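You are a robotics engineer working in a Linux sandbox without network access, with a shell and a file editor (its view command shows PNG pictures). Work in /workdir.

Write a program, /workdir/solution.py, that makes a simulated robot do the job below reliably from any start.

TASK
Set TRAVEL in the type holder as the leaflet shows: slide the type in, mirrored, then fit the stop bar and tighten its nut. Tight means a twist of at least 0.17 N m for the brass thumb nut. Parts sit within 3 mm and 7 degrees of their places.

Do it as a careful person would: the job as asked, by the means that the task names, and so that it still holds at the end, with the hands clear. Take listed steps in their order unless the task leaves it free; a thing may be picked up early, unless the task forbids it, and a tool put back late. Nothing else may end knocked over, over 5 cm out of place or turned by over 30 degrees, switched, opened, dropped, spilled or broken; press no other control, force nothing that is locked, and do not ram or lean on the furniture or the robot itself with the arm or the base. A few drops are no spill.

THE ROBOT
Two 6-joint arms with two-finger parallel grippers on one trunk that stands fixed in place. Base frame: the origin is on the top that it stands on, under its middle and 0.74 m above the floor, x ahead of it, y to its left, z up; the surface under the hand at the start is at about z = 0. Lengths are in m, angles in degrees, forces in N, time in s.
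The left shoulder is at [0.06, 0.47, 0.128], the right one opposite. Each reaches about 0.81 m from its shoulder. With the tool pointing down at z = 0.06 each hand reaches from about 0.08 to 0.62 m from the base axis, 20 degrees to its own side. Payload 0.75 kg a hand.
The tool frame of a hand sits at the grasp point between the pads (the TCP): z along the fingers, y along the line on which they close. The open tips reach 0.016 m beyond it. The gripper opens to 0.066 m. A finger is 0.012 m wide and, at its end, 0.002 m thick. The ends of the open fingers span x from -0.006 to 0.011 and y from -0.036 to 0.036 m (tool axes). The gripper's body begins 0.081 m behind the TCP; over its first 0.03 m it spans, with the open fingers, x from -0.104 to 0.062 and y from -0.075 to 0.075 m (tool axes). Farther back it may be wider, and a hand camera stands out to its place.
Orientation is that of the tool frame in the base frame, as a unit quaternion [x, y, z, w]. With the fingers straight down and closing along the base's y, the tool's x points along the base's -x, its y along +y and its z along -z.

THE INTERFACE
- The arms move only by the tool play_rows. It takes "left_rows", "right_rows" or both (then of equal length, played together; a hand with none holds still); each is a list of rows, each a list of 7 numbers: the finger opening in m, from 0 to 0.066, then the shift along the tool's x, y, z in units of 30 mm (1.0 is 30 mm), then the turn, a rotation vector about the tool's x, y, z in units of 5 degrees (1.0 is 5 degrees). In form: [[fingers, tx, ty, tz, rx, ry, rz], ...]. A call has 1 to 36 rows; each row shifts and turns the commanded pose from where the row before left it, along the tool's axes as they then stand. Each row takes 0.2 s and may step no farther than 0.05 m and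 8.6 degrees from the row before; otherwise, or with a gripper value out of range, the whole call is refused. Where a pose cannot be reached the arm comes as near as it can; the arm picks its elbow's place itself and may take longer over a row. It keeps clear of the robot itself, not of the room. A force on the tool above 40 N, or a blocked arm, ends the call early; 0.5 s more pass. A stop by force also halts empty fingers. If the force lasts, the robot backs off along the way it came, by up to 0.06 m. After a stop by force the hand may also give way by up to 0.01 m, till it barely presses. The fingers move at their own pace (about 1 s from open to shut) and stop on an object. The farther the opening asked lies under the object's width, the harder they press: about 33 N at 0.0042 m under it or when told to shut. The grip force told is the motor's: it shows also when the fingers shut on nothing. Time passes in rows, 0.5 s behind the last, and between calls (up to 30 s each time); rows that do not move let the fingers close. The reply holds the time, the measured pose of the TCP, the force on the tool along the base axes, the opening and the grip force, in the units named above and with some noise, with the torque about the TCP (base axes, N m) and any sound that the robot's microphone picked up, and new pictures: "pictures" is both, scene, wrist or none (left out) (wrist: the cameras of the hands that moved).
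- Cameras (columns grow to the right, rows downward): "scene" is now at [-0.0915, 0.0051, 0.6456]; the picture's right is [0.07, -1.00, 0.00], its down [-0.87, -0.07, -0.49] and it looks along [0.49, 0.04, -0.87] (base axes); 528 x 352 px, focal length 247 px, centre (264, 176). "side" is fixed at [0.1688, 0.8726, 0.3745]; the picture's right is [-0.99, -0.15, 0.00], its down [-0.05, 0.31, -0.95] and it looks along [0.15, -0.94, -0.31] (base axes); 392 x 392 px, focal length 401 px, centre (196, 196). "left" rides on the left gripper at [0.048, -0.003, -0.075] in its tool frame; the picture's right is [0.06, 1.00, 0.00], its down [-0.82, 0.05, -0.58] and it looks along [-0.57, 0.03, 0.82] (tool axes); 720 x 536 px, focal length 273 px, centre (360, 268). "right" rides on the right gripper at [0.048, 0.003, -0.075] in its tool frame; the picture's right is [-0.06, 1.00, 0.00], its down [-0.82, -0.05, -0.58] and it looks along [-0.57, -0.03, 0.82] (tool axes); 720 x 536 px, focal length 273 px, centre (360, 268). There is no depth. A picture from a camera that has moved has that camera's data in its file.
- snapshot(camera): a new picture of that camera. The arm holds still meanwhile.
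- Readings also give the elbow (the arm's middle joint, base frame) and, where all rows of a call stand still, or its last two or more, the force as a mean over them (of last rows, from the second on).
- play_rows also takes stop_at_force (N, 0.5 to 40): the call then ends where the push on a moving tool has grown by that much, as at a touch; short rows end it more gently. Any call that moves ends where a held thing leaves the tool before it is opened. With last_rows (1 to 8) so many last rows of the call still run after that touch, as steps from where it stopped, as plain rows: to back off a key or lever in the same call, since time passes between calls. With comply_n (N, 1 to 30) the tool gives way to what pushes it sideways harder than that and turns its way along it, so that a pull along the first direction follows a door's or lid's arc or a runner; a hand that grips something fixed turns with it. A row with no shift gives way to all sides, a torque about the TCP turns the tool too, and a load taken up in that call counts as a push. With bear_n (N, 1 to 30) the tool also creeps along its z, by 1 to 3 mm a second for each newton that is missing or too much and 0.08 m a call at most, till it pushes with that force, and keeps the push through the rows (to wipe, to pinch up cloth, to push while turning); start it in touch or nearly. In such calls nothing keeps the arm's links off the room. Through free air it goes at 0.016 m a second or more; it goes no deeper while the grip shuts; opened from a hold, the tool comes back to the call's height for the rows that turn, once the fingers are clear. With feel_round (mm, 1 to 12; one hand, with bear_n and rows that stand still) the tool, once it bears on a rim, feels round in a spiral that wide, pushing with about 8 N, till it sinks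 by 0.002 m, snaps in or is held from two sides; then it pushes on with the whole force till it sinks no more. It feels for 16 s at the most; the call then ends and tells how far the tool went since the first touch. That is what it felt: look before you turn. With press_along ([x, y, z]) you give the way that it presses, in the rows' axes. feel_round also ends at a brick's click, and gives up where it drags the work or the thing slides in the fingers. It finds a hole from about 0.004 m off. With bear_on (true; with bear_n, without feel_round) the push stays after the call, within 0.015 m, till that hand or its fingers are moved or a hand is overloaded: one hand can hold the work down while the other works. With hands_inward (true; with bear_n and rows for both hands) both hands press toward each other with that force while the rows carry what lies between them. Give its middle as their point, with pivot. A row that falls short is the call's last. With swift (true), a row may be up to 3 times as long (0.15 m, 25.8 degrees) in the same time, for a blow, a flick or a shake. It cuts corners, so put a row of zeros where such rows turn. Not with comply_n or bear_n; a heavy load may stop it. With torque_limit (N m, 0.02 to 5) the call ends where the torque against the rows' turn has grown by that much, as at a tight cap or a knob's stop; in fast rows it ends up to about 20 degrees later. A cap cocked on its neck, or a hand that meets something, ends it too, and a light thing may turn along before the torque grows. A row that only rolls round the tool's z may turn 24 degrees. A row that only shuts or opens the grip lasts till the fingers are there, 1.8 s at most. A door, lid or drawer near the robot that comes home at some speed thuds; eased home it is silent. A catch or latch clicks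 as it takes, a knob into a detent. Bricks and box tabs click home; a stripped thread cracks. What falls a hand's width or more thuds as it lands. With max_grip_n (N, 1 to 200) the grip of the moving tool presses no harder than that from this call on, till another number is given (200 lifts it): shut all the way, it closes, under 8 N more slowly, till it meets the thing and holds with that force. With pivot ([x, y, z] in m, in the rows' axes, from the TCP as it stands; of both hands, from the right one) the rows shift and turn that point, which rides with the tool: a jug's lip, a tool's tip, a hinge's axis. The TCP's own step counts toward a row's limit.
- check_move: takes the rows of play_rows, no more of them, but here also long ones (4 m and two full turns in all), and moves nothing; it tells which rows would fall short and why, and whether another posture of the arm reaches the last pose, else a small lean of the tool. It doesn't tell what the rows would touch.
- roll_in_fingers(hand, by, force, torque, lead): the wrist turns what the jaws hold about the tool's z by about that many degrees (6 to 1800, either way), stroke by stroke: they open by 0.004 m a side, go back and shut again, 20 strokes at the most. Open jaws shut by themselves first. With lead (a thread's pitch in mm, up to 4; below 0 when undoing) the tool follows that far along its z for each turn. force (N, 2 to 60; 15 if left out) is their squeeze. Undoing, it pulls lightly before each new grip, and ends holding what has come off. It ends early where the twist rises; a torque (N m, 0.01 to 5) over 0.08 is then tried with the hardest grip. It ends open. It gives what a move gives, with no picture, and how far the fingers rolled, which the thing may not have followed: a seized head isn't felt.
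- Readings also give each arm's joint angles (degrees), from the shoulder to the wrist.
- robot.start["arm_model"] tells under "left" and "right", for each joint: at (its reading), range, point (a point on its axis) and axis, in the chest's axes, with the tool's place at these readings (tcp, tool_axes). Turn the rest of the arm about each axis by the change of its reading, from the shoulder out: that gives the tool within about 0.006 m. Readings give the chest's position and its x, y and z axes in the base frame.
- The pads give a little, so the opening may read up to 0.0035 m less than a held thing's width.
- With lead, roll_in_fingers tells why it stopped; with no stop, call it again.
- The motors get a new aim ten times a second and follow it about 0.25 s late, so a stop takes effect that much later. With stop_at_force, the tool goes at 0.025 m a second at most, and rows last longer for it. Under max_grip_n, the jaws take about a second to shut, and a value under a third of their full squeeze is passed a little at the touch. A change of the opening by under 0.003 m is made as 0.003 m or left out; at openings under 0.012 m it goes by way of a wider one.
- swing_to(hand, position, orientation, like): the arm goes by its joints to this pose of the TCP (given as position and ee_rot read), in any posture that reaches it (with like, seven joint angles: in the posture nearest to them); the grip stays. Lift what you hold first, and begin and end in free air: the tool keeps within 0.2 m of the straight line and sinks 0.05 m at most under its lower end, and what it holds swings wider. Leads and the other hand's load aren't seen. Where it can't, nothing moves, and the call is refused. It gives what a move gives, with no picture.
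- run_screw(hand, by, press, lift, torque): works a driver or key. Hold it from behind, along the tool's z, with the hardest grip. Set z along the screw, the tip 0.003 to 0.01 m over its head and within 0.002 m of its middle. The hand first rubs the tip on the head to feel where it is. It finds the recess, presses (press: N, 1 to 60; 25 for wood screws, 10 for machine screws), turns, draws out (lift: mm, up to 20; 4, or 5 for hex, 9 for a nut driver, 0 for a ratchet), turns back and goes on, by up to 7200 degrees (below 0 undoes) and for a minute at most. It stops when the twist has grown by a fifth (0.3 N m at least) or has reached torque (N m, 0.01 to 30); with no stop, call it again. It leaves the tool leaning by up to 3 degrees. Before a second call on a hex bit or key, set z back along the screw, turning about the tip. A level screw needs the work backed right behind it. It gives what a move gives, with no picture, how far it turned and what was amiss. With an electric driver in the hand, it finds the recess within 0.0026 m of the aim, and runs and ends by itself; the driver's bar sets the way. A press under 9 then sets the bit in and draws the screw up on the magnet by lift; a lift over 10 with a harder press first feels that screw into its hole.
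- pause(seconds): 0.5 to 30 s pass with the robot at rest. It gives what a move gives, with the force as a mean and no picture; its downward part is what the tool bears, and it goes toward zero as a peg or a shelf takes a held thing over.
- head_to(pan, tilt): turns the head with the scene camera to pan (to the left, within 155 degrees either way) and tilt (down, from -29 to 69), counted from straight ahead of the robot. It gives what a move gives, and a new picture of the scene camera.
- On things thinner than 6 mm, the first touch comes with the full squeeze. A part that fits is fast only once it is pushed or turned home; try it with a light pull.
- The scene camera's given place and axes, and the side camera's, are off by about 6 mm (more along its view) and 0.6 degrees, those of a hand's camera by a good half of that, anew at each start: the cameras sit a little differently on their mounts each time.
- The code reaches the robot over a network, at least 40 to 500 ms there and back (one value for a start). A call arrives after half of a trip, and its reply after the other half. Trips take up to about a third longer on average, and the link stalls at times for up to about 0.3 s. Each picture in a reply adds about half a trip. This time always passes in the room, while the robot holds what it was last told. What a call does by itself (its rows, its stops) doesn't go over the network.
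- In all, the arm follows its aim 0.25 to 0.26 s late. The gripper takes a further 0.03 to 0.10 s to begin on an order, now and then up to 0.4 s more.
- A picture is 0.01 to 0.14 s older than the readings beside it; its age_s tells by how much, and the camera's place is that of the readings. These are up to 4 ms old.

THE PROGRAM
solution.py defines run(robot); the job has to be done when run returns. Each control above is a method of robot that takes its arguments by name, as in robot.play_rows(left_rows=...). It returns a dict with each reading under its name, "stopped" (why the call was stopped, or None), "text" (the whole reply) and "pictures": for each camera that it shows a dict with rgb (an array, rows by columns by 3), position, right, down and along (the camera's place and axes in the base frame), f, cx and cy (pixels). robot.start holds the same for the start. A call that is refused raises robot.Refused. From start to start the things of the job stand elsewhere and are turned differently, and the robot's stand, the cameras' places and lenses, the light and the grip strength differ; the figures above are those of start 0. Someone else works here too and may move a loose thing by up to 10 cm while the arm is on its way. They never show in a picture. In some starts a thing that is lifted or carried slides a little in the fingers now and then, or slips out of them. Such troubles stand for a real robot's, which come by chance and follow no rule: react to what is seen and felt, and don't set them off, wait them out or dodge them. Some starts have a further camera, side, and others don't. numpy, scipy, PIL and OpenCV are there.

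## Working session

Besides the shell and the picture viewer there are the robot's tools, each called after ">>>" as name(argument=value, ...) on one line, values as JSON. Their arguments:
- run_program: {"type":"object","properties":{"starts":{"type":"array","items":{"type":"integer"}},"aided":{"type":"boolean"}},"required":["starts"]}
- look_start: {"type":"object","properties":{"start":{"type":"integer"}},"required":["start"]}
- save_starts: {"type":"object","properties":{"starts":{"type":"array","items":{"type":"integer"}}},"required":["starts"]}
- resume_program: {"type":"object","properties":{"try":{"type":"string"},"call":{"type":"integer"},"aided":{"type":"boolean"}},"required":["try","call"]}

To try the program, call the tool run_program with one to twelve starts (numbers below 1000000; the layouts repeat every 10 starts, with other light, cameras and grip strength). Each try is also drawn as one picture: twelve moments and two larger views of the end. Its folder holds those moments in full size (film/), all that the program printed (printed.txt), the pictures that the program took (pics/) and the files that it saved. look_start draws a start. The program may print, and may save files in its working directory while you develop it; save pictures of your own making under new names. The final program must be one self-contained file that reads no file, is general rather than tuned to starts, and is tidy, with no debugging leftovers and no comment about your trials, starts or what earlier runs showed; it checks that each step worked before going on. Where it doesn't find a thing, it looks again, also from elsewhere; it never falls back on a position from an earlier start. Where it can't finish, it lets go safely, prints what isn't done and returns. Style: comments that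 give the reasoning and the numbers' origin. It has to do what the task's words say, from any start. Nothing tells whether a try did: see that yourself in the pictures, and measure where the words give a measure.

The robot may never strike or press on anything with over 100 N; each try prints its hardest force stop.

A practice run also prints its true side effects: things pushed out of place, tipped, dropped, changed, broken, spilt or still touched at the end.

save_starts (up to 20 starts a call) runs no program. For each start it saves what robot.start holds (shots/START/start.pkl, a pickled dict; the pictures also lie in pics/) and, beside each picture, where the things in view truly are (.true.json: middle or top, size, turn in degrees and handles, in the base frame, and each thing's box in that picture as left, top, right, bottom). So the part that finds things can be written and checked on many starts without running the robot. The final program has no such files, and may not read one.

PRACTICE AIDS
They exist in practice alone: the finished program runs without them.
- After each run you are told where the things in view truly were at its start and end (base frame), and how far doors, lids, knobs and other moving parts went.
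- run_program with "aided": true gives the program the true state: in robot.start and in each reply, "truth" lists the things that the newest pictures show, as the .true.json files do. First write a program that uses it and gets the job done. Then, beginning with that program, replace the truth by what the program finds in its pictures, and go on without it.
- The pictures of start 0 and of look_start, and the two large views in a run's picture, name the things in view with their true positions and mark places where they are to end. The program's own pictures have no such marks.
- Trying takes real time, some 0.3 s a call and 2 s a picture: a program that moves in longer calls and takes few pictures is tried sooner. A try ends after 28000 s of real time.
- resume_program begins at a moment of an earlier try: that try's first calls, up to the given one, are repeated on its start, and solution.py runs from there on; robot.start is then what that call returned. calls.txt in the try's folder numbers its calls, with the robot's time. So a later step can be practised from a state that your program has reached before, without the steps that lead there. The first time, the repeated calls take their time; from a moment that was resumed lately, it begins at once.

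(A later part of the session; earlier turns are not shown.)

>>> run_program(starts=[52000,61731,70462,83193,94824,105555,216286,327917,438648,549379,650013,761148])

```text
start 52000: the program ran to its end; ended at 1246 s after 563 calls; force stops 0; side effects: none; picture: runs/034_start52000/film.png
truly, at the start (base frame, m): brass diamond ornament middle [0.302, 0.373, 0.014], turned -85.0 degrees; brass l letter middle [0.219, -0.066, 0.014], turned -88.0 degrees; brass e letter middle [0.306, 0.323, 0.014], turned -85.0 degrees; brass v letter middle [0.236, 0.368, 0.014], turned -85.0 degrees; brass a letter middle [0.163, -0.068, 0.014], turned -88.0 degrees; brass r letter middle [0.372, 0.329, 0.014], turned -85.0 degrees; brass t letter middle [0.368, 0.379, 0.014], turned -85.0 degrees; brass diamond ornament middle [0.275, -0.064, 0.014], turned -88.0 degrees; blank type spacer middle [0.165, -0.118, 0.014], turned -88.0 degrees; black stop bar middle [0.338, -0.086, 0.009], turned 2.0 degrees; brass thumb nut middle [0.281, -0.113, 0.012], turned -178.0 degrees; terrazzo candle base middle [0.33, -0.495, 0.064], turned -90.0 degrees; candle holder leaflet middle [0.605, -0.495, 0.133], turned -90.0 degrees; teal drum bead middle [0.374, -0.315, 0.02], turned -90.0 degrees; purple drum bead middle [0.446, -0.315, 0.02], turned -90.0 degrees; wooden ball bead middle [0.302, -0.315, 0.023], turned -90.0 degrees
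truly, at the end (base frame, m): brass diamond ornament middle [0.33, 0.118, 0.024], turned -90.0 degrees; brass l letter middle [0.329, 0.222, 0.024], turned -90.0 degrees; brass e letter middle [0.329, 0.207, 0.024], turned -90.0 degrees; brass v letter middle [0.329, 0.189, 0.024], turned -90.0 degrees; brass a letter middle [0.329, 0.17, 0.024], turned -90.0 degrees; brass r letter middle [0.329, 0.151, 0.024], turned -90.0 degrees; brass t letter middle [0.329, 0.133, 0.024], turned -90.0 degrees; brass diamond ornament middle [0.33, 0.237, 0.024], turned -90.0 degrees; blank type spacer middle [0.33, 0.105, 0.024], turned -90.0 degrees; black stop bar middle [0.329, 0.09, 0.027], turned -89.0 degrees; brass thumb nut middle [0.348, 0.09, 0.039], turned -76.0 degrees; green type tray middle [0.323, 0.35, 0.004], turned -85.0 degrees; brass k letter middle [0.24, 0.318, 0.014], turned -85.0 degrees; pink saucer bead middle [0.23, -0.243, 0.016], turned -90.0 degrees; pink saucer bead middle [0.23, -0.315, 0.016], turned -90.0 degrees; teal drum bead middle [0.302, -0.243, 0.02], turned -90.0 degrees
Trying again, as the ornament is not where it was.
The thumb nut is tightened to 0.30 N m.
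TRAVEL is set, the stop bar is on and its nut is tight.

start 61731: the program ran to its end; ended at 1230 s after 640 calls; force stops 0; side effects: none; picture: runs/034_start61731/film.png
truly, at the start (base frame, m): brass diamond ornament middle [0.284, 0.465, 0.014], turned -82.0 degrees; brass l letter middle [0.293, -0.053, 0.014], turned -83.0 degrees; brass e letter middle [0.291, 0.415, 0.014], turned -82.0 degrees; brass v letter middle [0.219, 0.455, 0.014], turned -82.0 degrees; brass a letter middle [0.238, -0.06, 0.014], turned -83.0 degrees; brass r letter middle [0.357, 0.424, 0.014], turned -82.0 degrees; brass t letter middle [0.35, 0.474, 0.014], turned -82.0 degrees; brass diamond ornament middle [0.349, -0.046, 0.014], turned -83.0 degrees; blank type spacer middle [0.244, -0.109, 0.014], turned -83.0 degrees; black stop bar middle [0.414, -0.063, 0.009], turned 7.0 degrees; brass thumb nut middle [0.359, -0.095, 0.012], turned -173.0 degrees; terrazzo candle base middle [0.33, -0.445, 0.064], turned -90.0 degrees; candle holder leaflet middle [0.605, -0.445, 0.133], turned -90.0 degrees; green saucer bead middle [0.446, -0.625, 0.016], turned -90.0 degrees; teal drum bead middle [0.374, -0.265, 0.02], turned -90.0 degrees; beeswax candle middle [0.374, -0.697, 0.051], turned -90.0 degrees
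truly, at the end (base frame, m): brass diamond ornament middle [0.328, 0.167, 0.024], turned -91.0 degrees; brass l letter middle [0.329, 0.272, 0.024], turned -91.0 degrees; brass e letter middle [0.329, 0.256, 0.024], turned -91.0 degrees; brass v letter middle [0.329, 0.239, 0.024], turned -91.0 degrees; brass a letter middle [0.329, 0.219, 0.024], turned -91.0 degrees; brass r letter middle [0.328, 0.2, 0.024], turned -91.0 degrees; brass t letter middle [0.328, 0.183, 0.024], turned -91.0 degrees; brass diamond ornament middle [0.33, 0.286, 0.024], turned -91.0 degrees; blank type spacer middle [0.328, 0.154, 0.024], turned -91.0 degrees; black stop bar middle [0.328, 0.139, 0.027], turned -90.0 degrees; brass thumb nut middle [0.347, 0.139, 0.039], turned -65.0 degrees; brass k letter middle [0.226, 0.406, 0.014], turned -82.0 degrees; green type tray middle [0.307, 0.442, 0.004], turned -82.0 degrees; wooden ball bead middle [0.302, -0.265, 0.023], turned -90.0 degrees; pink saucer bead middle [0.23, -0.265, 0.016], turned -90.0 degrees; teal drum bead middle [0.302, -0.193, 0.02], turned -90.0 degrees
Trying again, as the L is not where it was.
The thumb nut is tightened to 0.29 N m.
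TRAVEL is set, the stop bar is on and its nut is tight.

start 70462: the program ran to its end; ended at 1075 s after 588 calls; force stops 0; side effects: none; picture: runs/034_start70462/film.png
truly, at the start (base frame, m): brass diamond ornament middle [0.274, 0.44, 0.014], turned -97.0 degrees; brass l letter middle [0.297, -0.011, 0.014], turned -103.0 degrees; brass e letter middle [0.269, 0.39, 0.014], turned -97.0 degrees; brass v letter middle [0.209, 0.447, 0.014], turned -97.0 degrees; brass a letter middle [0.242, 0.002, 0.014], turned -103.0 degrees; brass r letter middle [0.334, 0.383, 0.014], turned -97.0 degrees; brass t letter middle [0.34, 0.432, 0.014], turned -97.0 degrees; brass diamond ornament middle [0.352, -0.023, 0.014], turned -103.0 degrees; blank type spacer middle [0.231, -0.047, 0.014], turned -103.0 degrees; black stop bar middle [0.406, -0.062, 0.009], turned -13.0 degrees; brass thumb nut middle [0.344, -0.073, 0.012], turned 167.0 degrees; terrazzo candle base middle [0.33, -0.445, 0.064], turned -90.0 degrees; candle holder leaflet middle [0.605, -0.445, 0.133], turned -90.0 degrees; green saucer bead middle [0.446, -0.625, 0.016], turned -90.0 degrees; green type tray middle [0.29, 0.413, 0.004], turned -97.0 degrees; brass k letter middle [0.203, 0.398, 0.014], turned -97.0 degrees
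truly, at the end (base frame, m): brass diamond ornament middle [0.33, 0.167, 0.024], turned -90.0 degrees; brass l letter middle [0.33, 0.272, 0.024], turned -90.0 degrees; brass e letter middle [0.33, 0.256, 0.024], turned -90.0 degrees; brass v letter middle [0.33, 0.239, 0.024], turned -90.0 degrees; brass a letter middle [0.33, 0.219, 0.024], turned -90.0 degrees; brass r letter middle [0.33, 0.2, 0.024], turned -90.0 degrees; brass t letter middle [0.33, 0.183, 0.024], turned -90.0 degrees; brass diamond ornament middle [0.33, 0.286, 0.024], turned -90.0 degrees; blank type spacer middle [0.33, 0.154, 0.024], turned -90.0 degrees; black stop bar middle [0.33, 0.139, 0.027], turned -89.0 degrees; brass thumb nut middle [0.349, 0.139, 0.039], turned -100.0 degrees; green type tray middle [0.29, 0.413, 0.004], turned -97.0 degrees; brass k letter middle [0.203, 0.398, 0.014], turned -97.0 degrees; wooden ball bead middle [0.302, -0.265, 0.023], turned -90.0 degrees; pink saucer bead middle [0.23, -0.265, 0.016], turned -90.0 degrees; pink saucer bead middle [0.23, -0.193, 0.016], turned -90.0 degrees
The thumb nut is tightened to 0.27 N m.
TRAVEL is set, the stop bar is on and its nut is tight.

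start 83193: the program ran to its end; ended at 1006 s after 543 calls; force stops 0; side effects: none; picture: runs/034_start83193/film.png
truly, at the start (base frame, m): brass diamond ornament middle [0.315, 0.461, 0.014], turned -107.0 degrees; brass l letter middle [0.233, 0.008, 0.014], turned -91.0 degrees; brass e letter middle [0.3, 0.413, 0.014], turned -107.0 degrees; brass v letter middle [0.252, 0.48, 0.014], turned -107.0 degrees; brass a letter middle [0.177, 0.009, 0.014], turned -91.0 degrees; brass r letter middle [0.364, 0.393, 0.014], turned -107.0 degrees; brass t letter middle [0.378, 0.441, 0.014], turned -107.0 degrees; brass diamond ornament middle [0.289, 0.007, 0.014], turned -91.0 degrees; blank type spacer middle [0.176, -0.041, 0.014], turned -91.0 degrees; black stop bar middle [0.351, -0.019, 0.009], turned -1.0 degrees; brass thumb nut middle [0.292, -0.043, 0.012], turned 179.0 degrees; terrazzo candle base middle [0.33, -0.445, 0.064], turned -90.0 degrees; candle holder leaflet middle [0.605, -0.445, 0.133], turned -90.0 degrees; green saucer bead middle [0.446, -0.625, 0.016], turned -90.0 degrees; teal drum bead middle [0.374, -0.265, 0.02], turned -90.0 degrees; beeswax candle middle [0.374, -0.697, 0.051], turned -90.0 degrees
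truly, at the end (base frame, m): brass diamond ornament middle [0.328, 0.168, 0.024], turned -91.0 degrees; brass l letter middle [0.329, 0.272, 0.024], turned -91.0 degrees; brass e letter middle [0.33, 0.257, 0.024], turned -91.0 degrees; brass v letter middle [0.329, 0.239, 0.024], turned -91.0 degrees; brass a letter middle [0.329, 0.22, 0.024], turned -91.0 degrees; brass r letter middle [0.329, 0.201, 0.024], turned -91.0 degrees; brass t letter middle [0.328, 0.183, 0.024], turned -91.0 degrees; brass diamond ornament middle [0.33, 0.287, 0.024], turned -91.0 degrees; blank type spacer middle [0.328, 0.154, 0.024], turned -90.0 degrees; black stop bar middle [0.329, 0.139, 0.027], turned -89.0 degrees; brass thumb nut middle [0.347, 0.139, 0.039], turned -83.0 degrees; brass k letter middle [0.237, 0.432, 0.014], turned -107.0 degrees; green type tray middle [0.326, 0.431, 0.004], turned -107.0 degrees; wooden ball bead middle [0.302, -0.265, 0.023], turned -90.0 degrees; pink saucer bead middle [0.23, -0.265, 0.016], turned -90.0 degrees; teal drum bead middle [0.302, -0.193, 0.02], turned -90.0 degrees
The thumb nut is tightened to 0.28 N m.
TRAVEL is set, the stop bar is on and its nut is tight.

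start 94824: the program ran to its end; ended at 1500 s after 612 calls; force stops 0; side effects: none; picture: runs/034_start94824/film.png
truly, at the start (base frame, m): brass diamond ornament middle [0.321, 0.386, 0.014], turned -84.0 degrees; brass l letter middle [0.301, -0.08, 0.014], turned -88.0 degrees; brass e letter middle [0.327, 0.336, 0.014], turned -84.0 degrees; brass v letter middle [0.256, 0.379, 0.014], turned -84.0 degrees; brass a letter middle [0.245, -0.082, 0.014], turned -88.0 degrees; brass r letter middle [0.392, 0.343, 0.014], turned -84.0 degrees; brass t letter middle [0.387, 0.393, 0.014], turned -84.0 degrees; brass diamond ornament middle [0.357, -0.078, 0.014], turned -88.0 degrees; blank type spacer middle [0.247, -0.132, 0.014], turned -88.0 degrees; black stop bar middle [0.42, -0.101, 0.009], turned 2.0 degrees; brass thumb nut middle [0.363, -0.128, 0.012], turned -178.0 degrees; brass p letter middle [0.303, -0.13, 0.014], turned -88.0 degrees; blue type tray middle [0.331, -0.104, 0.004], turned -88.0 degrees; steel type holder middle [0.33, 0.132, 0.02], turned -90.0 degrees; teal drum bead middle [0.302, -0.243, 0.02], turned -90.0 degrees; pink saucer bead middle [0.23, -0.243, 0.016], turned -90.0 degrees
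truly, at the end (base frame, m): brass diamond ornament middle [0.33, 0.118, 0.024], turned -90.0 degrees; brass l letter middle [0.329, 0.222, 0.024], turned -90.0 degrees; brass e letter middle [0.33, 0.207, 0.024], turned -90.0 degrees; brass v letter middle [0.329, 0.189, 0.024], turned -90.0 degrees; brass a letter middle [0.33, 0.17, 0.024], turned -90.0 degrees; brass r letter middle [0.33, 0.151, 0.024], turned -90.0 degrees; brass t letter middle [0.329, 0.133, 0.024], turned -90.0 degrees; brass diamond ornament middle [0.33, 0.237, 0.024], turned -90.0 degrees; blank type spacer middle [0.33, 0.105, 0.024], turned -90.0 degrees; black stop bar middle [0.33, 0.09, 0.027], turned -89.0 degrees; brass thumb nut middle [0.349, 0.09, 0.039], turned -75.0 degrees; brass k letter middle [0.261, 0.33, 0.014], turned -84.0 degrees; green type tray middle [0.343, 0.363, 0.004], turned -84.0 degrees; pink saucer bead middle [0.23, -0.243, 0.016], turned -90.0 degrees; pink saucer bead middle [0.23, -0.315, 0.016], turned -90.0 degrees; teal drum bead middle [0.302, -0.243, 0.02], turned -90.0 degrees
Trying again, as the fingers did not close squarely on the spacer.
The thumb nut is tightened to 0.31 N m.
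TRAVEL is set, the stop bar is on and its nut is tight.

start 105555: the program ran to its end; ended at 1106 s after 566 calls; force stops 0; side effects: none; picture: runs/034_start105555/film.png
truly, at the start (base frame, m): brass diamond ornament middle [0.305, 0.394, 0.014], turned -108.0 degrees; brass l letter middle [0.218, -0.062, 0.014], turned -87.0 degrees; brass e letter middle [0.289, 0.346, 0.014], turned -108.0 degrees; brass v letter middle [0.242, 0.414, 0.014], turned -108.0 degrees; brass a letter middle [0.162, -0.065, 0.014], turned -87.0 degrees; brass r letter middle [0.352, 0.326, 0.014], turned -108.0 degrees; brass t letter middle [0.368, 0.373, 0.014], turned -108.0 degrees; brass diamond ornament middle [0.274, -0.06, 0.014], turned -87.0 degrees; blank type spacer middle [0.164, -0.115, 0.014], turned -87.0 degrees; black stop bar middle [0.337, -0.082, 0.009], turned 3.0 degrees; brass thumb nut middle [0.28, -0.11, 0.012], turned -177.0 degrees; blue type tray middle [0.248, -0.086, 0.004], turned -87.0 degrees; brass p letter middle [0.22, -0.112, 0.014], turned -87.0 degrees; steel type holder middle [0.33, 0.132, 0.02], turned -90.0 degrees; teal drum bead middle [0.302, -0.243, 0.02], turned -90.0 degrees; pink saucer bead middle [0.23, -0.243, 0.016], turned -90.0 degrees
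truly, at the end (base frame, m): brass diamond ornament middle [0.33, 0.117, 0.024], turned -90.0 degrees; brass l letter middle [0.33, 0.222, 0.024], turned -90.0 degrees; brass e letter middle [0.329, 0.206, 0.024], turned -90.0 degrees; brass v letter middle [0.33, 0.189, 0.024], turned -90.0 degrees; brass a letter middle [0.329, 0.17, 0.024], turned -90.0 degrees; brass r letter middle [0.33, 0.151, 0.024], turned -90.0 degrees; brass t letter middle [0.33, 0.133, 0.024], turned -90.0 degrees; brass diamond ornament middle [0.33, 0.236, 0.024], turned -90.0 degrees; blank type spacer middle [0.329, 0.104, 0.024], turned -90.0 degrees; black stop bar middle [0.329, 0.09, 0.027], turned -90.0 degrees; brass thumb nut middle [0.348, 0.089, 0.039], turned -79.0 degrees; brass k letter middle [0.227, 0.367, 0.014], turned -108.0 degrees; green type tray middle [0.315, 0.364, 0.004], turned -108.0 degrees; pink saucer bead middle [0.23, -0.243, 0.016], turned -90.0 degrees; teal drum bead middle [0.302, -0.243, 0.02], turned -90.0 degrees; pink saucer bead middle [0.23, -0.315, 0.016], turned -90.0 degrees
Trying again, as the spacer is not where it should be.
The thumb nut is tightened to 0.31 N m.
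TRAVEL is set, the stop bar is on and its nut is tight.

start 216286: the program ran to its end; ended at 1146 s after 551 calls; force stops 0; side effects: none; picture: runs/034_start216286/film.png
truly, at the start (base frame, m): brass diamond ornament middle [0.284, 0.42, 0.014], turned -80.0 degrees; brass l letter middle [0.211, -0.037, 0.014], turned -71.0 degrees; brass e letter middle [0.293, 0.37, 0.014], turned -80.0 degrees; brass v letter middle [0.219, 0.408, 0.014], turned -80.0 degrees; brass a letter middle [0.159, -0.056, 0.014], turned -71.0 degrees; brass r letter middle [0.358, 0.382, 0.014], turned -80.0 degrees; brass t letter middle [0.349, 0.431, 0.014], turned -80.0 degrees; brass diamond ornament middle [0.264, -0.019, 0.014], turned -71.0 degrees; blank type spacer middle [0.175, -0.103, 0.014], turned -71.0 degrees; black stop bar middle [0.331, -0.022, 0.009], turned 19.0 degrees; brass thumb nut middle [0.285, -0.065, 0.012], turned -161.0 degrees; terrazzo candle base middle [0.33, -0.445, 0.064], turned -90.0 degrees; candle holder leaflet middle [0.605, -0.445, 0.133], turned -90.0 degrees; green saucer bead middle [0.446, -0.625, 0.016], turned -90.0 degrees; teal drum bead middle [0.374, -0.265, 0.02], turned -90.0 degrees; beeswax candle middle [0.374, -0.697, 0.051], turned -90.0 degrees
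truly, at the end (base frame, m): brass diamond ornament middle [0.33, 0.167, 0.024], turned -90.0 degrees; brass l letter middle [0.33, 0.272, 0.024], turned -90.0 degrees; brass e letter middle [0.33, 0.256, 0.024], turned -90.0 degrees; brass v letter middle [0.329, 0.239, 0.024], turned -90.0 degrees; brass a letter middle [0.33, 0.22, 0.024], turned -90.0 degrees; brass r letter middle [0.329, 0.201, 0.024], turned -90.0 degrees; brass t letter middle [0.329, 0.183, 0.024], turned -90.0 degrees; brass diamond ornament middle [0.33, 0.286, 0.024], turned -90.0 degrees; blank type spacer middle [0.33, 0.154, 0.024], turned -90.0 degrees; black stop bar middle [0.329, 0.14, 0.027], turned -90.0 degrees; brass thumb nut middle [0.348, 0.139, 0.039], turned -102.0 degrees; green type tray middle [0.307, 0.398, 0.004], turned -80.0 degrees; brass k letter middle [0.228, 0.359, 0.014], turned -80.0 degrees; pink saucer bead middle [0.23, -0.265, 0.016], turned -90.0 degrees; wooden ball bead middle [0.302, -0.265, 0.023], turned -90.0 degrees; pink saucer bead middle [0.23, -0.193, 0.016], turned -90.0 degrees
The thumb nut is tightened to 0.26 N m.
TRAVEL is set, the stop bar is on and its nut is tight.

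start 327917: the program ran to its end; ended at 1347 s after 656 calls; force stops 0; side effects: none; picture: runs/034_start327917/film.png
truly, at the start (base frame, m): brass diamond ornament middle [0.261, 0.401, 0.014], turned -103.0 degrees; brass l letter middle [0.264, -0.064, 0.014], turned -86.0 degrees; brass e letter middle [0.25, 0.352, 0.014], turned -103.0 degrees; brass v letter middle [0.197, 0.416, 0.014], turned -103.0 degrees; brass a letter middle [0.208, -0.067, 0.014], turned -86.0 degrees; brass r letter middle [0.314, 0.338, 0.014], turned -103.0 degrees; brass t letter middle [0.325, 0.386, 0.014], turned -103.0 degrees; brass diamond ornament middle [0.32, -0.06, 0.014], turned -86.0 degrees; blank type spacer middle [0.211, -0.117, 0.014], turned -86.0 degrees; black stop bar middle [0.383, -0.081, 0.009], turned 4.0 degrees; brass thumb nut middle [0.327, -0.11, 0.012], turned -176.0 degrees; terrazzo candle base middle [0.33, -0.495, 0.064], turned -90.0 degrees; candle holder leaflet middle [0.605, -0.495, 0.133], turned -90.0 degrees; teal drum bead middle [0.374, -0.315, 0.02], turned -90.0 degrees; purple drum bead middle [0.446, -0.315, 0.02], turned -90.0 degrees; wooden ball bead middle [0.302, -0.315, 0.023], turned -90.0 degrees
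truly, at the end (base frame, m): brass diamond ornament middle [0.33, 0.117, 0.024], turned -90.0 degrees; brass l letter middle [0.331, 0.222, 0.024], turned -90.0 degrees; brass e letter middle [0.331, 0.207, 0.024], turned -90.0 degrees; brass v letter middle [0.331, 0.189, 0.024], turned -90.0 degrees; brass a letter middle [0.331, 0.17, 0.024], turned -90.0 degrees; brass r letter middle [0.331, 0.151, 0.024], turned -90.0 degrees; brass t letter middle [0.331, 0.133, 0.024], turned -90.0 degrees; brass diamond ornament middle [0.331, 0.237, 0.024], turned -90.0 degrees; blank type spacer middle [0.33, 0.104, 0.024], turned -90.0 degrees; black stop bar middle [0.33, 0.09, 0.027], turned -90.0 degrees; brass thumb nut middle [0.349, 0.09, 0.039], turned -65.0 degrees; green type tray middle [0.274, 0.372, 0.004], turned -103.0 degrees; brass k letter middle [0.186, 0.367, 0.014], turned -103.0 degrees; pink saucer bead middle [0.23, -0.243, 0.016], turned -90.0 degrees; teal drum bead middle [0.302, -0.243, 0.02], turned -90.0 degrees; pink saucer bead middle [0.23, -0.315, 0.016], turned -90.0 degrees
Trying again, as the left arm was stopped: stopped in row 12 (left hand): the held thing left the tool; the commanded pose is now the measured one.
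Trying again, as the left arm was stopped: stopped in row 6 (left hand): the held thing left the tool; the commanded pose is now the measured one.
Trying again, as the left arm was stopped: stopped in row 6 (left hand): the held thing left the tool; the commanded pose is now the measured one.
The thumb nut is tightened to 0.30 N m.
TRAVEL is set, the stop bar is on and its nut is tight.

start 438648: the program ran to its end; ended at 1134 s after 573 calls; force stops 0; side effects: none; picture: runs/034_start438648/film.png
truly, at the start (base frame, m): brass diamond ornament middle [0.286, 0.458, 0.014], turned -84.0 degrees; brass l letter middle [0.228, -0.024, 0.014], turned -86.0 degrees; brass e letter middle [0.291, 0.408, 0.014], turned -84.0 degrees; brass v letter middle [0.22, 0.451, 0.014], turned -84.0 degrees; brass a letter middle [0.172, -0.028, 0.014], turned -86.0 degrees; brass r letter middle [0.357, 0.415, 0.014], turned -84.0 degrees; brass t letter middle [0.351, 0.465, 0.014], turned -84.0 degrees; brass diamond ornament middle [0.284, -0.021, 0.014], turned -86.0 degrees; blank type spacer middle [0.175, -0.078, 0.014], turned -86.0 degrees; black stop bar middle [0.347, -0.041, 0.009], turned 4.0 degrees; brass thumb nut middle [0.291, -0.07, 0.012], turned -176.0 degrees; terrazzo candle base middle [0.33, -0.445, 0.064], turned -90.0 degrees; candle holder leaflet middle [0.605, -0.445, 0.133], turned -90.0 degrees; green saucer bead middle [0.446, -0.625, 0.016], turned -90.0 degrees; teal drum bead middle [0.374, -0.265, 0.02], turned -90.0 degrees; purple drum bead middle [0.446, -0.265, 0.02], turned -90.0 degrees
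truly, at the end (base frame, m): brass diamond ornament middle [0.329, 0.167, 0.024], turned -90.0 degrees; brass l letter middle [0.329, 0.272, 0.024], turned -90.0 degrees; brass e letter middle [0.329, 0.257, 0.024], turned -90.0 degrees; brass v letter middle [0.329, 0.239, 0.024], turned -90.0 degrees; brass a letter middle [0.329, 0.22, 0.024], turned -90.0 degrees; brass r letter middle [0.329, 0.201, 0.024], turned -90.0 degrees; brass t letter middle [0.329, 0.183, 0.024], turned -90.0 degrees; brass diamond ornament middle [0.33, 0.287, 0.024], turned -90.0 degrees; blank type spacer middle [0.33, 0.154, 0.024], turned -90.0 degrees; black stop bar middle [0.329, 0.14, 0.027], turned -89.0 degrees; brass thumb nut middle [0.348, 0.14, 0.039], turned -76.0 degrees; brass k letter middle [0.225, 0.401, 0.014], turned -84.0 degrees; green type tray middle [0.307, 0.435, 0.004], turned -84.0 degrees; wooden ball bead middle [0.302, -0.265, 0.023], turned -90.0 degrees; pink saucer bead middle [0.23, -0.265, 0.016], turned -90.0 degrees; pink saucer bead middle [0.23, -0.193, 0.016], turned -90.0 degrees
The thumb nut is tightened to 0.29 N m.
TRAVEL is set, the stop bar is on and its nut is tight.

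start 549379: the program ran to its end; ended at 1243 s after 639 calls; force stops 0; side effects: none; picture: runs/034_start549379/film.png
truly, at the start (base frame, m): brass diamond ornament middle [0.296, 0.447, 0.014], turned -107.0 degrees; brass l letter middle [0.289, -0.033, 0.014], turned -83.0 degrees; brass e letter middle [0.281, 0.4, 0.014], turned -107.0 degrees; brass v letter middle [0.233, 0.467, 0.014], turned -107.0 degrees; brass a letter middle [0.233, -0.041, 0.014], turned -83.0 degrees; brass r letter middle [0.344, 0.38, 0.014], turned -107.0 degrees; brass t letter middle [0.359, 0.427, 0.014], turned -107.0 degrees; brass diamond ornament middle [0.344, -0.026, 0.014], turned -83.0 degrees; blank type spacer middle [0.24, -0.09, 0.014], turned -83.0 degrees; black stop bar middle [0.409, -0.043, 0.009], turned 7.0 degrees; brass thumb nut middle [0.355, -0.075, 0.012], turned -173.0 degrees; terrazzo candle base middle [0.33, -0.445, 0.064], turned -90.0 degrees; candle holder leaflet middle [0.605, -0.445, 0.133], turned -90.0 degrees; green saucer bead middle [0.446, -0.625, 0.016], turned -90.0 degrees; beeswax candle middle [0.374, -0.697, 0.051], turned -90.0 degrees; teal drum bead middle [0.374, -0.265, 0.02], turned -90.0 degrees
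truly, at the end (base frame, m): brass diamond ornament middle [0.329, 0.168, 0.024], turned -90.0 degrees; brass l letter middle [0.329, 0.272, 0.024], turned -90.0 degrees; brass e letter middle [0.329, 0.257, 0.024], turned -90.0 degrees; brass v letter middle [0.329, 0.239, 0.024], turned -90.0 degrees; brass a letter middle [0.329, 0.22, 0.024], turned -90.0 degrees; brass r letter middle [0.329, 0.201, 0.024], turned -90.0 degrees; brass t letter middle [0.329, 0.183, 0.024], turned -90.0 degrees; brass diamond ornament middle [0.33, 0.287, 0.024], turned -90.0 degrees; blank type spacer middle [0.329, 0.155, 0.024], turned -90.0 degrees; black stop bar middle [0.328, 0.14, 0.027], turned -90.0 degrees; brass thumb nut middle [0.348, 0.14, 0.039], turned -68.0 degrees; brass k letter middle [0.218, 0.419, 0.014], turned -107.0 degrees; green type tray middle [0.307, 0.418, 0.004], turned -107.0 degrees; pink saucer bead middle [0.23, -0.265, 0.016], turned -90.0 degrees; wooden ball bead middle [0.302, -0.265, 0.023], turned -90.0 degrees; pink saucer bead middle [0.23, -0.193, 0.016], turned -90.0 degrees
Trying again, as the L is not where it was.
The thumb nut is tightened to 0.31 N m.
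TRAVEL is set, the stop bar is on and its nut is tight.

start 650013: the program ran to its end; ended at 1010 s after 505 calls; force stops 0; side effects: none; picture: runs/034_start650013/film.png
truly, at the start (base frame, m): brass diamond ornament middle [0.315, 0.461, 0.014], turned -107.0 degrees; brass l letter middle [0.233, 0.008, 0.014], turned -91.0 degrees; brass e letter middle [0.3, 0.413, 0.014], turned -107.0 degrees; brass v letter middle [0.252, 0.48, 0.014], turned -107.0 degrees; brass a letter middle [0.177, 0.009, 0.014], turned -91.0 degrees; brass r letter middle [0.364, 0.393, 0.014], turned -107.0 degrees; brass t letter middle [0.378, 0.441, 0.014], turned -107.0 degrees; brass diamond ornament middle [0.289, 0.007, 0.014], turned -91.0 degrees; blank type spacer middle [0.176, -0.041, 0.014], turned -91.0 degrees; black stop bar middle [0.351, -0.019, 0.009], turned -1.0 degrees; brass thumb nut middle [0.292, -0.043, 0.012], turned 179.0 degrees; terrazzo candle base middle [0.33, -0.445, 0.064], turned -90.0 degrees; candle holder leaflet middle [0.605, -0.445, 0.133], turned -90.0 degrees; green saucer bead middle [0.446, -0.625, 0.016], turned -90.0 degrees; teal drum bead middle [0.374, -0.265, 0.02], turned -90.0 degrees; beeswax candle middle [0.374, -0.697, 0.051], turned -90.0 degrees
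truly, at the end (base frame, m): brass diamond ornament middle [0.33, 0.167, 0.024], turned -90.0 degrees; brass l letter middle [0.33, 0.271, 0.024], turned -90.0 degrees; brass e letter middle [0.33, 0.256, 0.024], turned -90.0 degrees; brass v letter middle [0.33, 0.238, 0.024], turned -90.0 degrees; brass a letter middle [0.331, 0.219, 0.024], turned -90.0 degrees; brass r letter middle [0.33, 0.2, 0.024], turned -90.0 degrees; brass t letter middle [0.33, 0.182, 0.024], turned -90.0 degrees; brass diamond ornament middle [0.33, 0.286, 0.024], turned -90.0 degrees; blank type spacer middle [0.33, 0.154, 0.024], turned -90.0 degrees; black stop bar middle [0.331, 0.139, 0.027], turned -89.0 degrees; brass thumb nut middle [0.349, 0.139, 0.039], turned -89.0 degrees; brass k letter middle [0.237, 0.432, 0.014], turned -107.0 degrees; green type tray middle [0.326, 0.431, 0.004], turned -107.0 degrees; wooden ball bead middle [0.302, -0.265, 0.023], turned -90.0 degrees; pink saucer bead middle [0.23, -0.265, 0.016], turned -90.0 degrees; teal drum bead middle [0.302, -0.193, 0.02], turned -90.0 degrees
The thumb nut is tightened to 0.31 N m.
TRAVEL is set, the stop bar is on and its nut is tight.

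start 761148: the program ran to its end; ended at 1391 s after 637 calls; force stops 0; side effects: none; picture: runs/034_start761148/film.png
truly, at the start (base frame, m): brass diamond ornament middle [0.286, 0.458, 0.014], turned -84.0 degrees; brass l letter middle [0.228, -0.024, 0.014], turned -86.0 degrees; brass e letter middle [0.291, 0.408, 0.014], turned -84.0 degrees; brass v letter middle [0.22, 0.451, 0.014], turned -84.0 degrees; brass a letter middle [0.172, -0.028, 0.014], turned -86.0 degrees; brass r letter middle [0.357, 0.415, 0.014], turned -84.0 degrees; brass t letter middle [0.351, 0.465, 0.014], turned -84.0 degrees; brass diamond ornament middle [0.284, -0.021, 0.014], turned -86.0 degrees; blank type spacer middle [0.175, -0.078, 0.014], turned -86.0 degrees; black stop bar middle [0.347, -0.041, 0.009], turned 4.0 degrees; brass thumb nut middle [0.291, -0.07, 0.012], turned -176.0 degrees; terrazzo candle base middle [0.33, -0.445, 0.064], turned -90.0 degrees; candle holder leaflet middle [0.605, -0.445, 0.133], turned -90.0 degrees; green type tray middle [0.307, 0.435, 0.004], turned -84.0 degrees; green saucer bead middle [0.446, -0.625, 0.016], turned -90.0 degrees; brass k letter middle [0.225, 0.401, 0.014], turned -84.0 degrees
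truly, at the end (base frame, m): brass diamond ornament middle [0.33, 0.168, 0.024], turned -90.0 degrees; brass l letter middle [0.33, 0.272, 0.024], turned -90.0 degrees; brass e letter middle [0.329, 0.257, 0.024], turned -90.0 degrees; brass v letter middle [0.33, 0.239, 0.024], turned -90.0 degrees; brass a letter middle [0.33, 0.22, 0.024], turned -90.0 degrees; brass r letter middle [0.33, 0.201, 0.024], turned -90.0 degrees; brass t letter middle [0.329, 0.183, 0.024], turned -90.0 degrees; brass diamond ornament middle [0.33, 0.287, 0.024], turned -90.0 degrees; blank type spacer middle [0.33, 0.155, 0.024], turned -90.0 degrees; black stop bar middle [0.329, 0.14, 0.027], turned -90.0 degrees; brass thumb nut middle [0.348, 0.14, 0.039], turned -76.0 degrees; green type tray middle [0.307, 0.435, 0.004], turned -84.0 degrees; brass k letter middle [0.225, 0.401, 0.014], turned -84.0 degrees; wooden ball bead middle [0.302, -0.265, 0.023], turned -90.0 degrees; pink saucer bead middle [0.23, -0.265, 0.016], turned -90.0 degrees; pink saucer bead middle [0.23, -0.193, 0.016], turned -90.0 degrees
Trying again, as the left arm was stopped: stopped in row 6 (left hand): the held thing left the tool; the commanded pose is now the measured one.
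Trying again, as the left arm was stopped: stopped in row 6 (left hand): the held thing left the tool; the commanded pose is now the measured one.
The thumb nut is tightened to 0.30 N m.
TRAVEL is set, the stop bar is on and its nut is tight.
```

```bash
cd /workdir; md5sum solution.py final_v1.py runs/034_start52000/solution.py; ls runs/034_start94824/pics | tail -4; ls runs/034_start94824/pics | wc -l; python - <<'E'
import cv2,glob,numpy as np
ims=[]
for s in [52000,61731,70462,83193,94824,105555,216286,327917,438648,549379,650013,761148]:
    f=sorted(glob.glob(f'runs/034_start{s}/pics/*_left.png'))[-2]
    im=cv2.resize(cv2.imread(f)[90:270,170:580][::-1,::-1],None,fx=1.3,fy=1.3,interpolation=cv2.INTER_CUBIC)
    cv2.putText(im,str(s),(4,226),0,.6,(255,0,255),2);ims.append(im)
cv2.imwrite('v/a.png',np.vstack([np.hstack(ims[i:i+3]) for i in range(0,12,3)]))
E
```

```text
1e0a4476083e74946884a973e8a07d54  solution.py
1e0a4476083e74946884a973e8a07d54  final_v1.py
1e0a4476083e74946884a973e8a07d54  runs/034_start52000/solution.py
670_left.json
670_left.png
671_left.json
671_left.png
256
```

View /workdir/v/a.png

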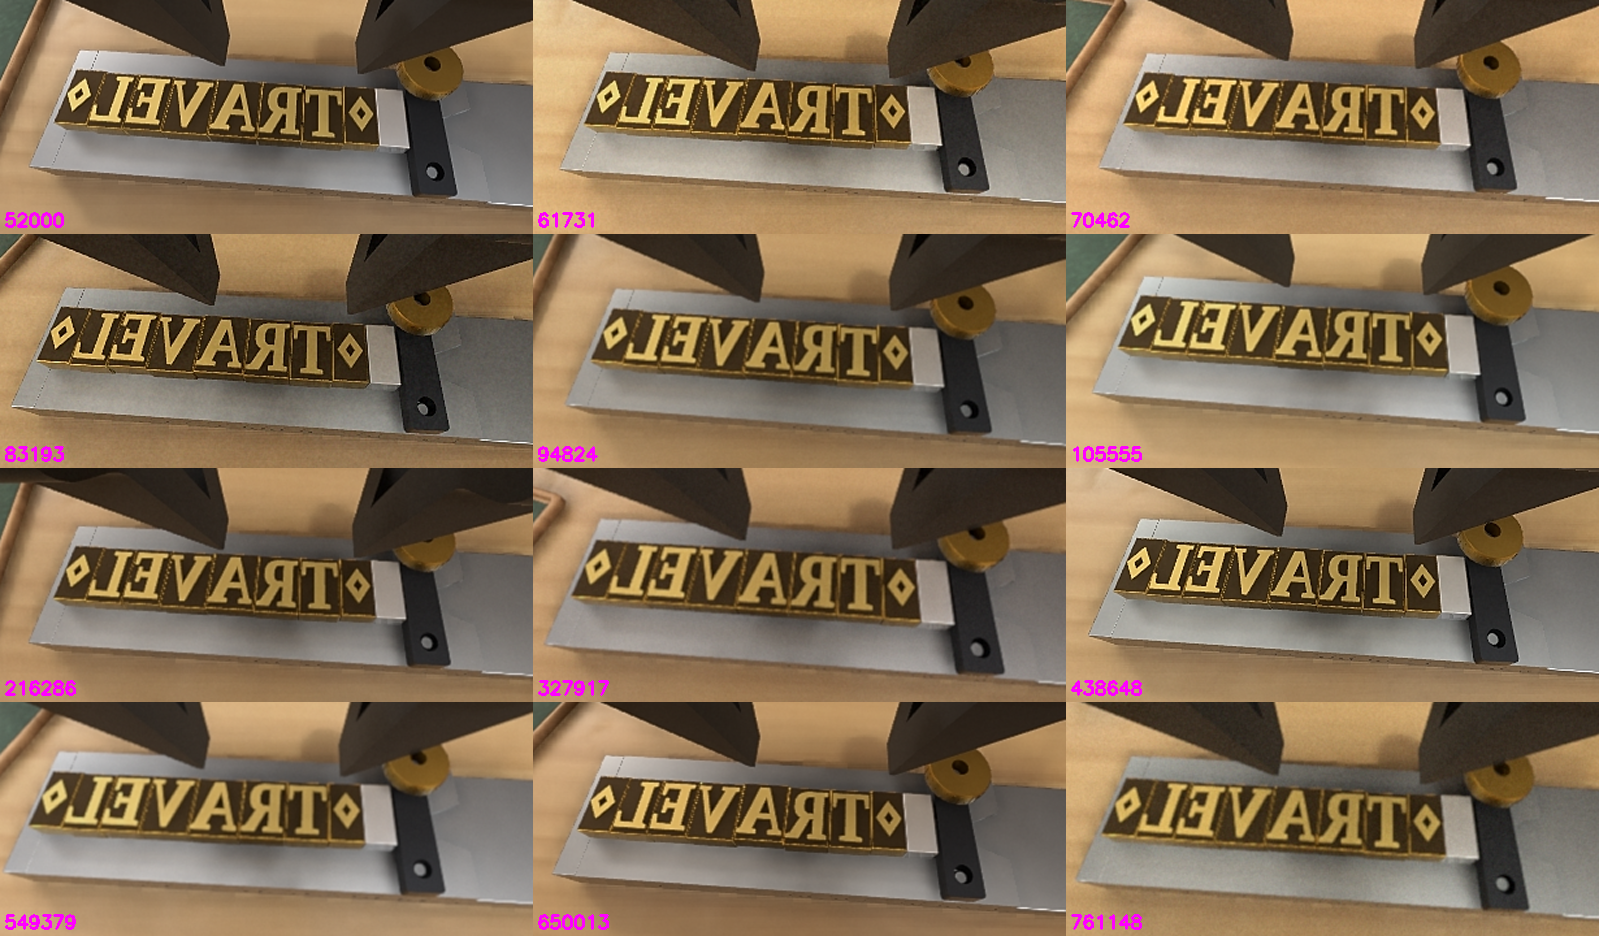

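```bash
cd /workdir && md5sum solution.py final_v1.py && wc -l solution.py && python3 -m py_compile solution.py && echo compiled && grep -nE "open\(|truth|pickle|imwrite|imread|np\.load|np\.save" solution.py; ls runs | grep '^034'; for d in runs/034_*; do echo "=== $d"; cat $d/printed.txt | cut -c1-170; done
```

```text
1e0a4476083e74946884a973e8a07d54  solution.py
1e0a4476083e74946884a973e8a07d54  final_v1.py
1640 solution.py
compiled
034_start105555
034_start216286
034_start327917
034_start438648
034_start52000
034_start549379
034_start61731
034_start650013
034_start70462
034_start761148
034_start83193
034_start94824
=== runs/034_start105555
Trying again, as the spacer is not where it should be.
The thumb nut is tightened to 0.31 N m.
TRAVEL is set, the stop bar is on and its nut is tight.
=== runs/034_start216286
The thumb nut is tightened to 0.26 N m.
TRAVEL is set, the stop bar is on and its nut is tight.
=== runs/034_start327917
Trying again, as the left arm was stopped: stopped in row 12 (left hand): the held thing left the tool; the commanded pose is now the measured one.
Trying again, as the left arm was stopped: stopped in row 6 (left hand): the held thing left the tool; the commanded pose is now the measured one.
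Trying again, as the left arm was stopped: stopped in row 6 (left hand): the held thing left the tool; the commanded pose is now the measured one.
The thumb nut is tightened to 0.30 N m.
TRAVEL is set, the stop bar is on and its nut is tight.
=== runs/034_start438648
The thumb nut is tightened to 0.29 N m.
TRAVEL is set, the stop bar is on and its nut is tight.
=== runs/034_start52000
Trying again, as the ornament is not where it was.
The thumb nut is tightened to 0.30 N m.
TRAVEL is set, the stop bar is on and its nut is tight.
=== runs/034_start549379
Trying again, as the L is not where it was.
The thumb nut is tightened to 0.31 N m.
TRAVEL is set, the stop bar is on and its nut is tight.
=== runs/034_start61731
Trying again, as the L is not where it was.
The thumb nut is tightened to 0.29 N m.
TRAVEL is set, the stop bar is on and its nut is tight.
=== runs/034_start650013
The thumb nut is tightened to 0.31 N m.
TRAVEL is set, the stop bar is on and its nut is tight.
=== runs/034_start70462
The thumb nut is tightened to 0.27 N m.
TRAVEL is set, the stop bar is on and its nut is tight.
=== runs/034_start761148
Trying again, as the left arm was stopped: stopped in row 6 (left hand): the held thing left the tool; the commanded pose is now the measured one.
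Trying again, as the left arm was stopped: stopped in row 6 (left hand): the held thing left the tool; the commanded pose is now the measured one.
The thumb nut is tightened to 0.30 N m.
TRAVEL is set, the stop bar is on and its nut is tight.
=== runs/034_start83193
The thumb nut is tightened to 0.28 N m.
TRAVEL is set, the stop bar is on and its nut is tight.
=== runs/034_start94824
Trying again, as the fingers did not close squarely on the spacer.
The thumb nut is tightened to 0.31 N m.
TRAVEL is set, the stop bar is on and its nut is tight.
```

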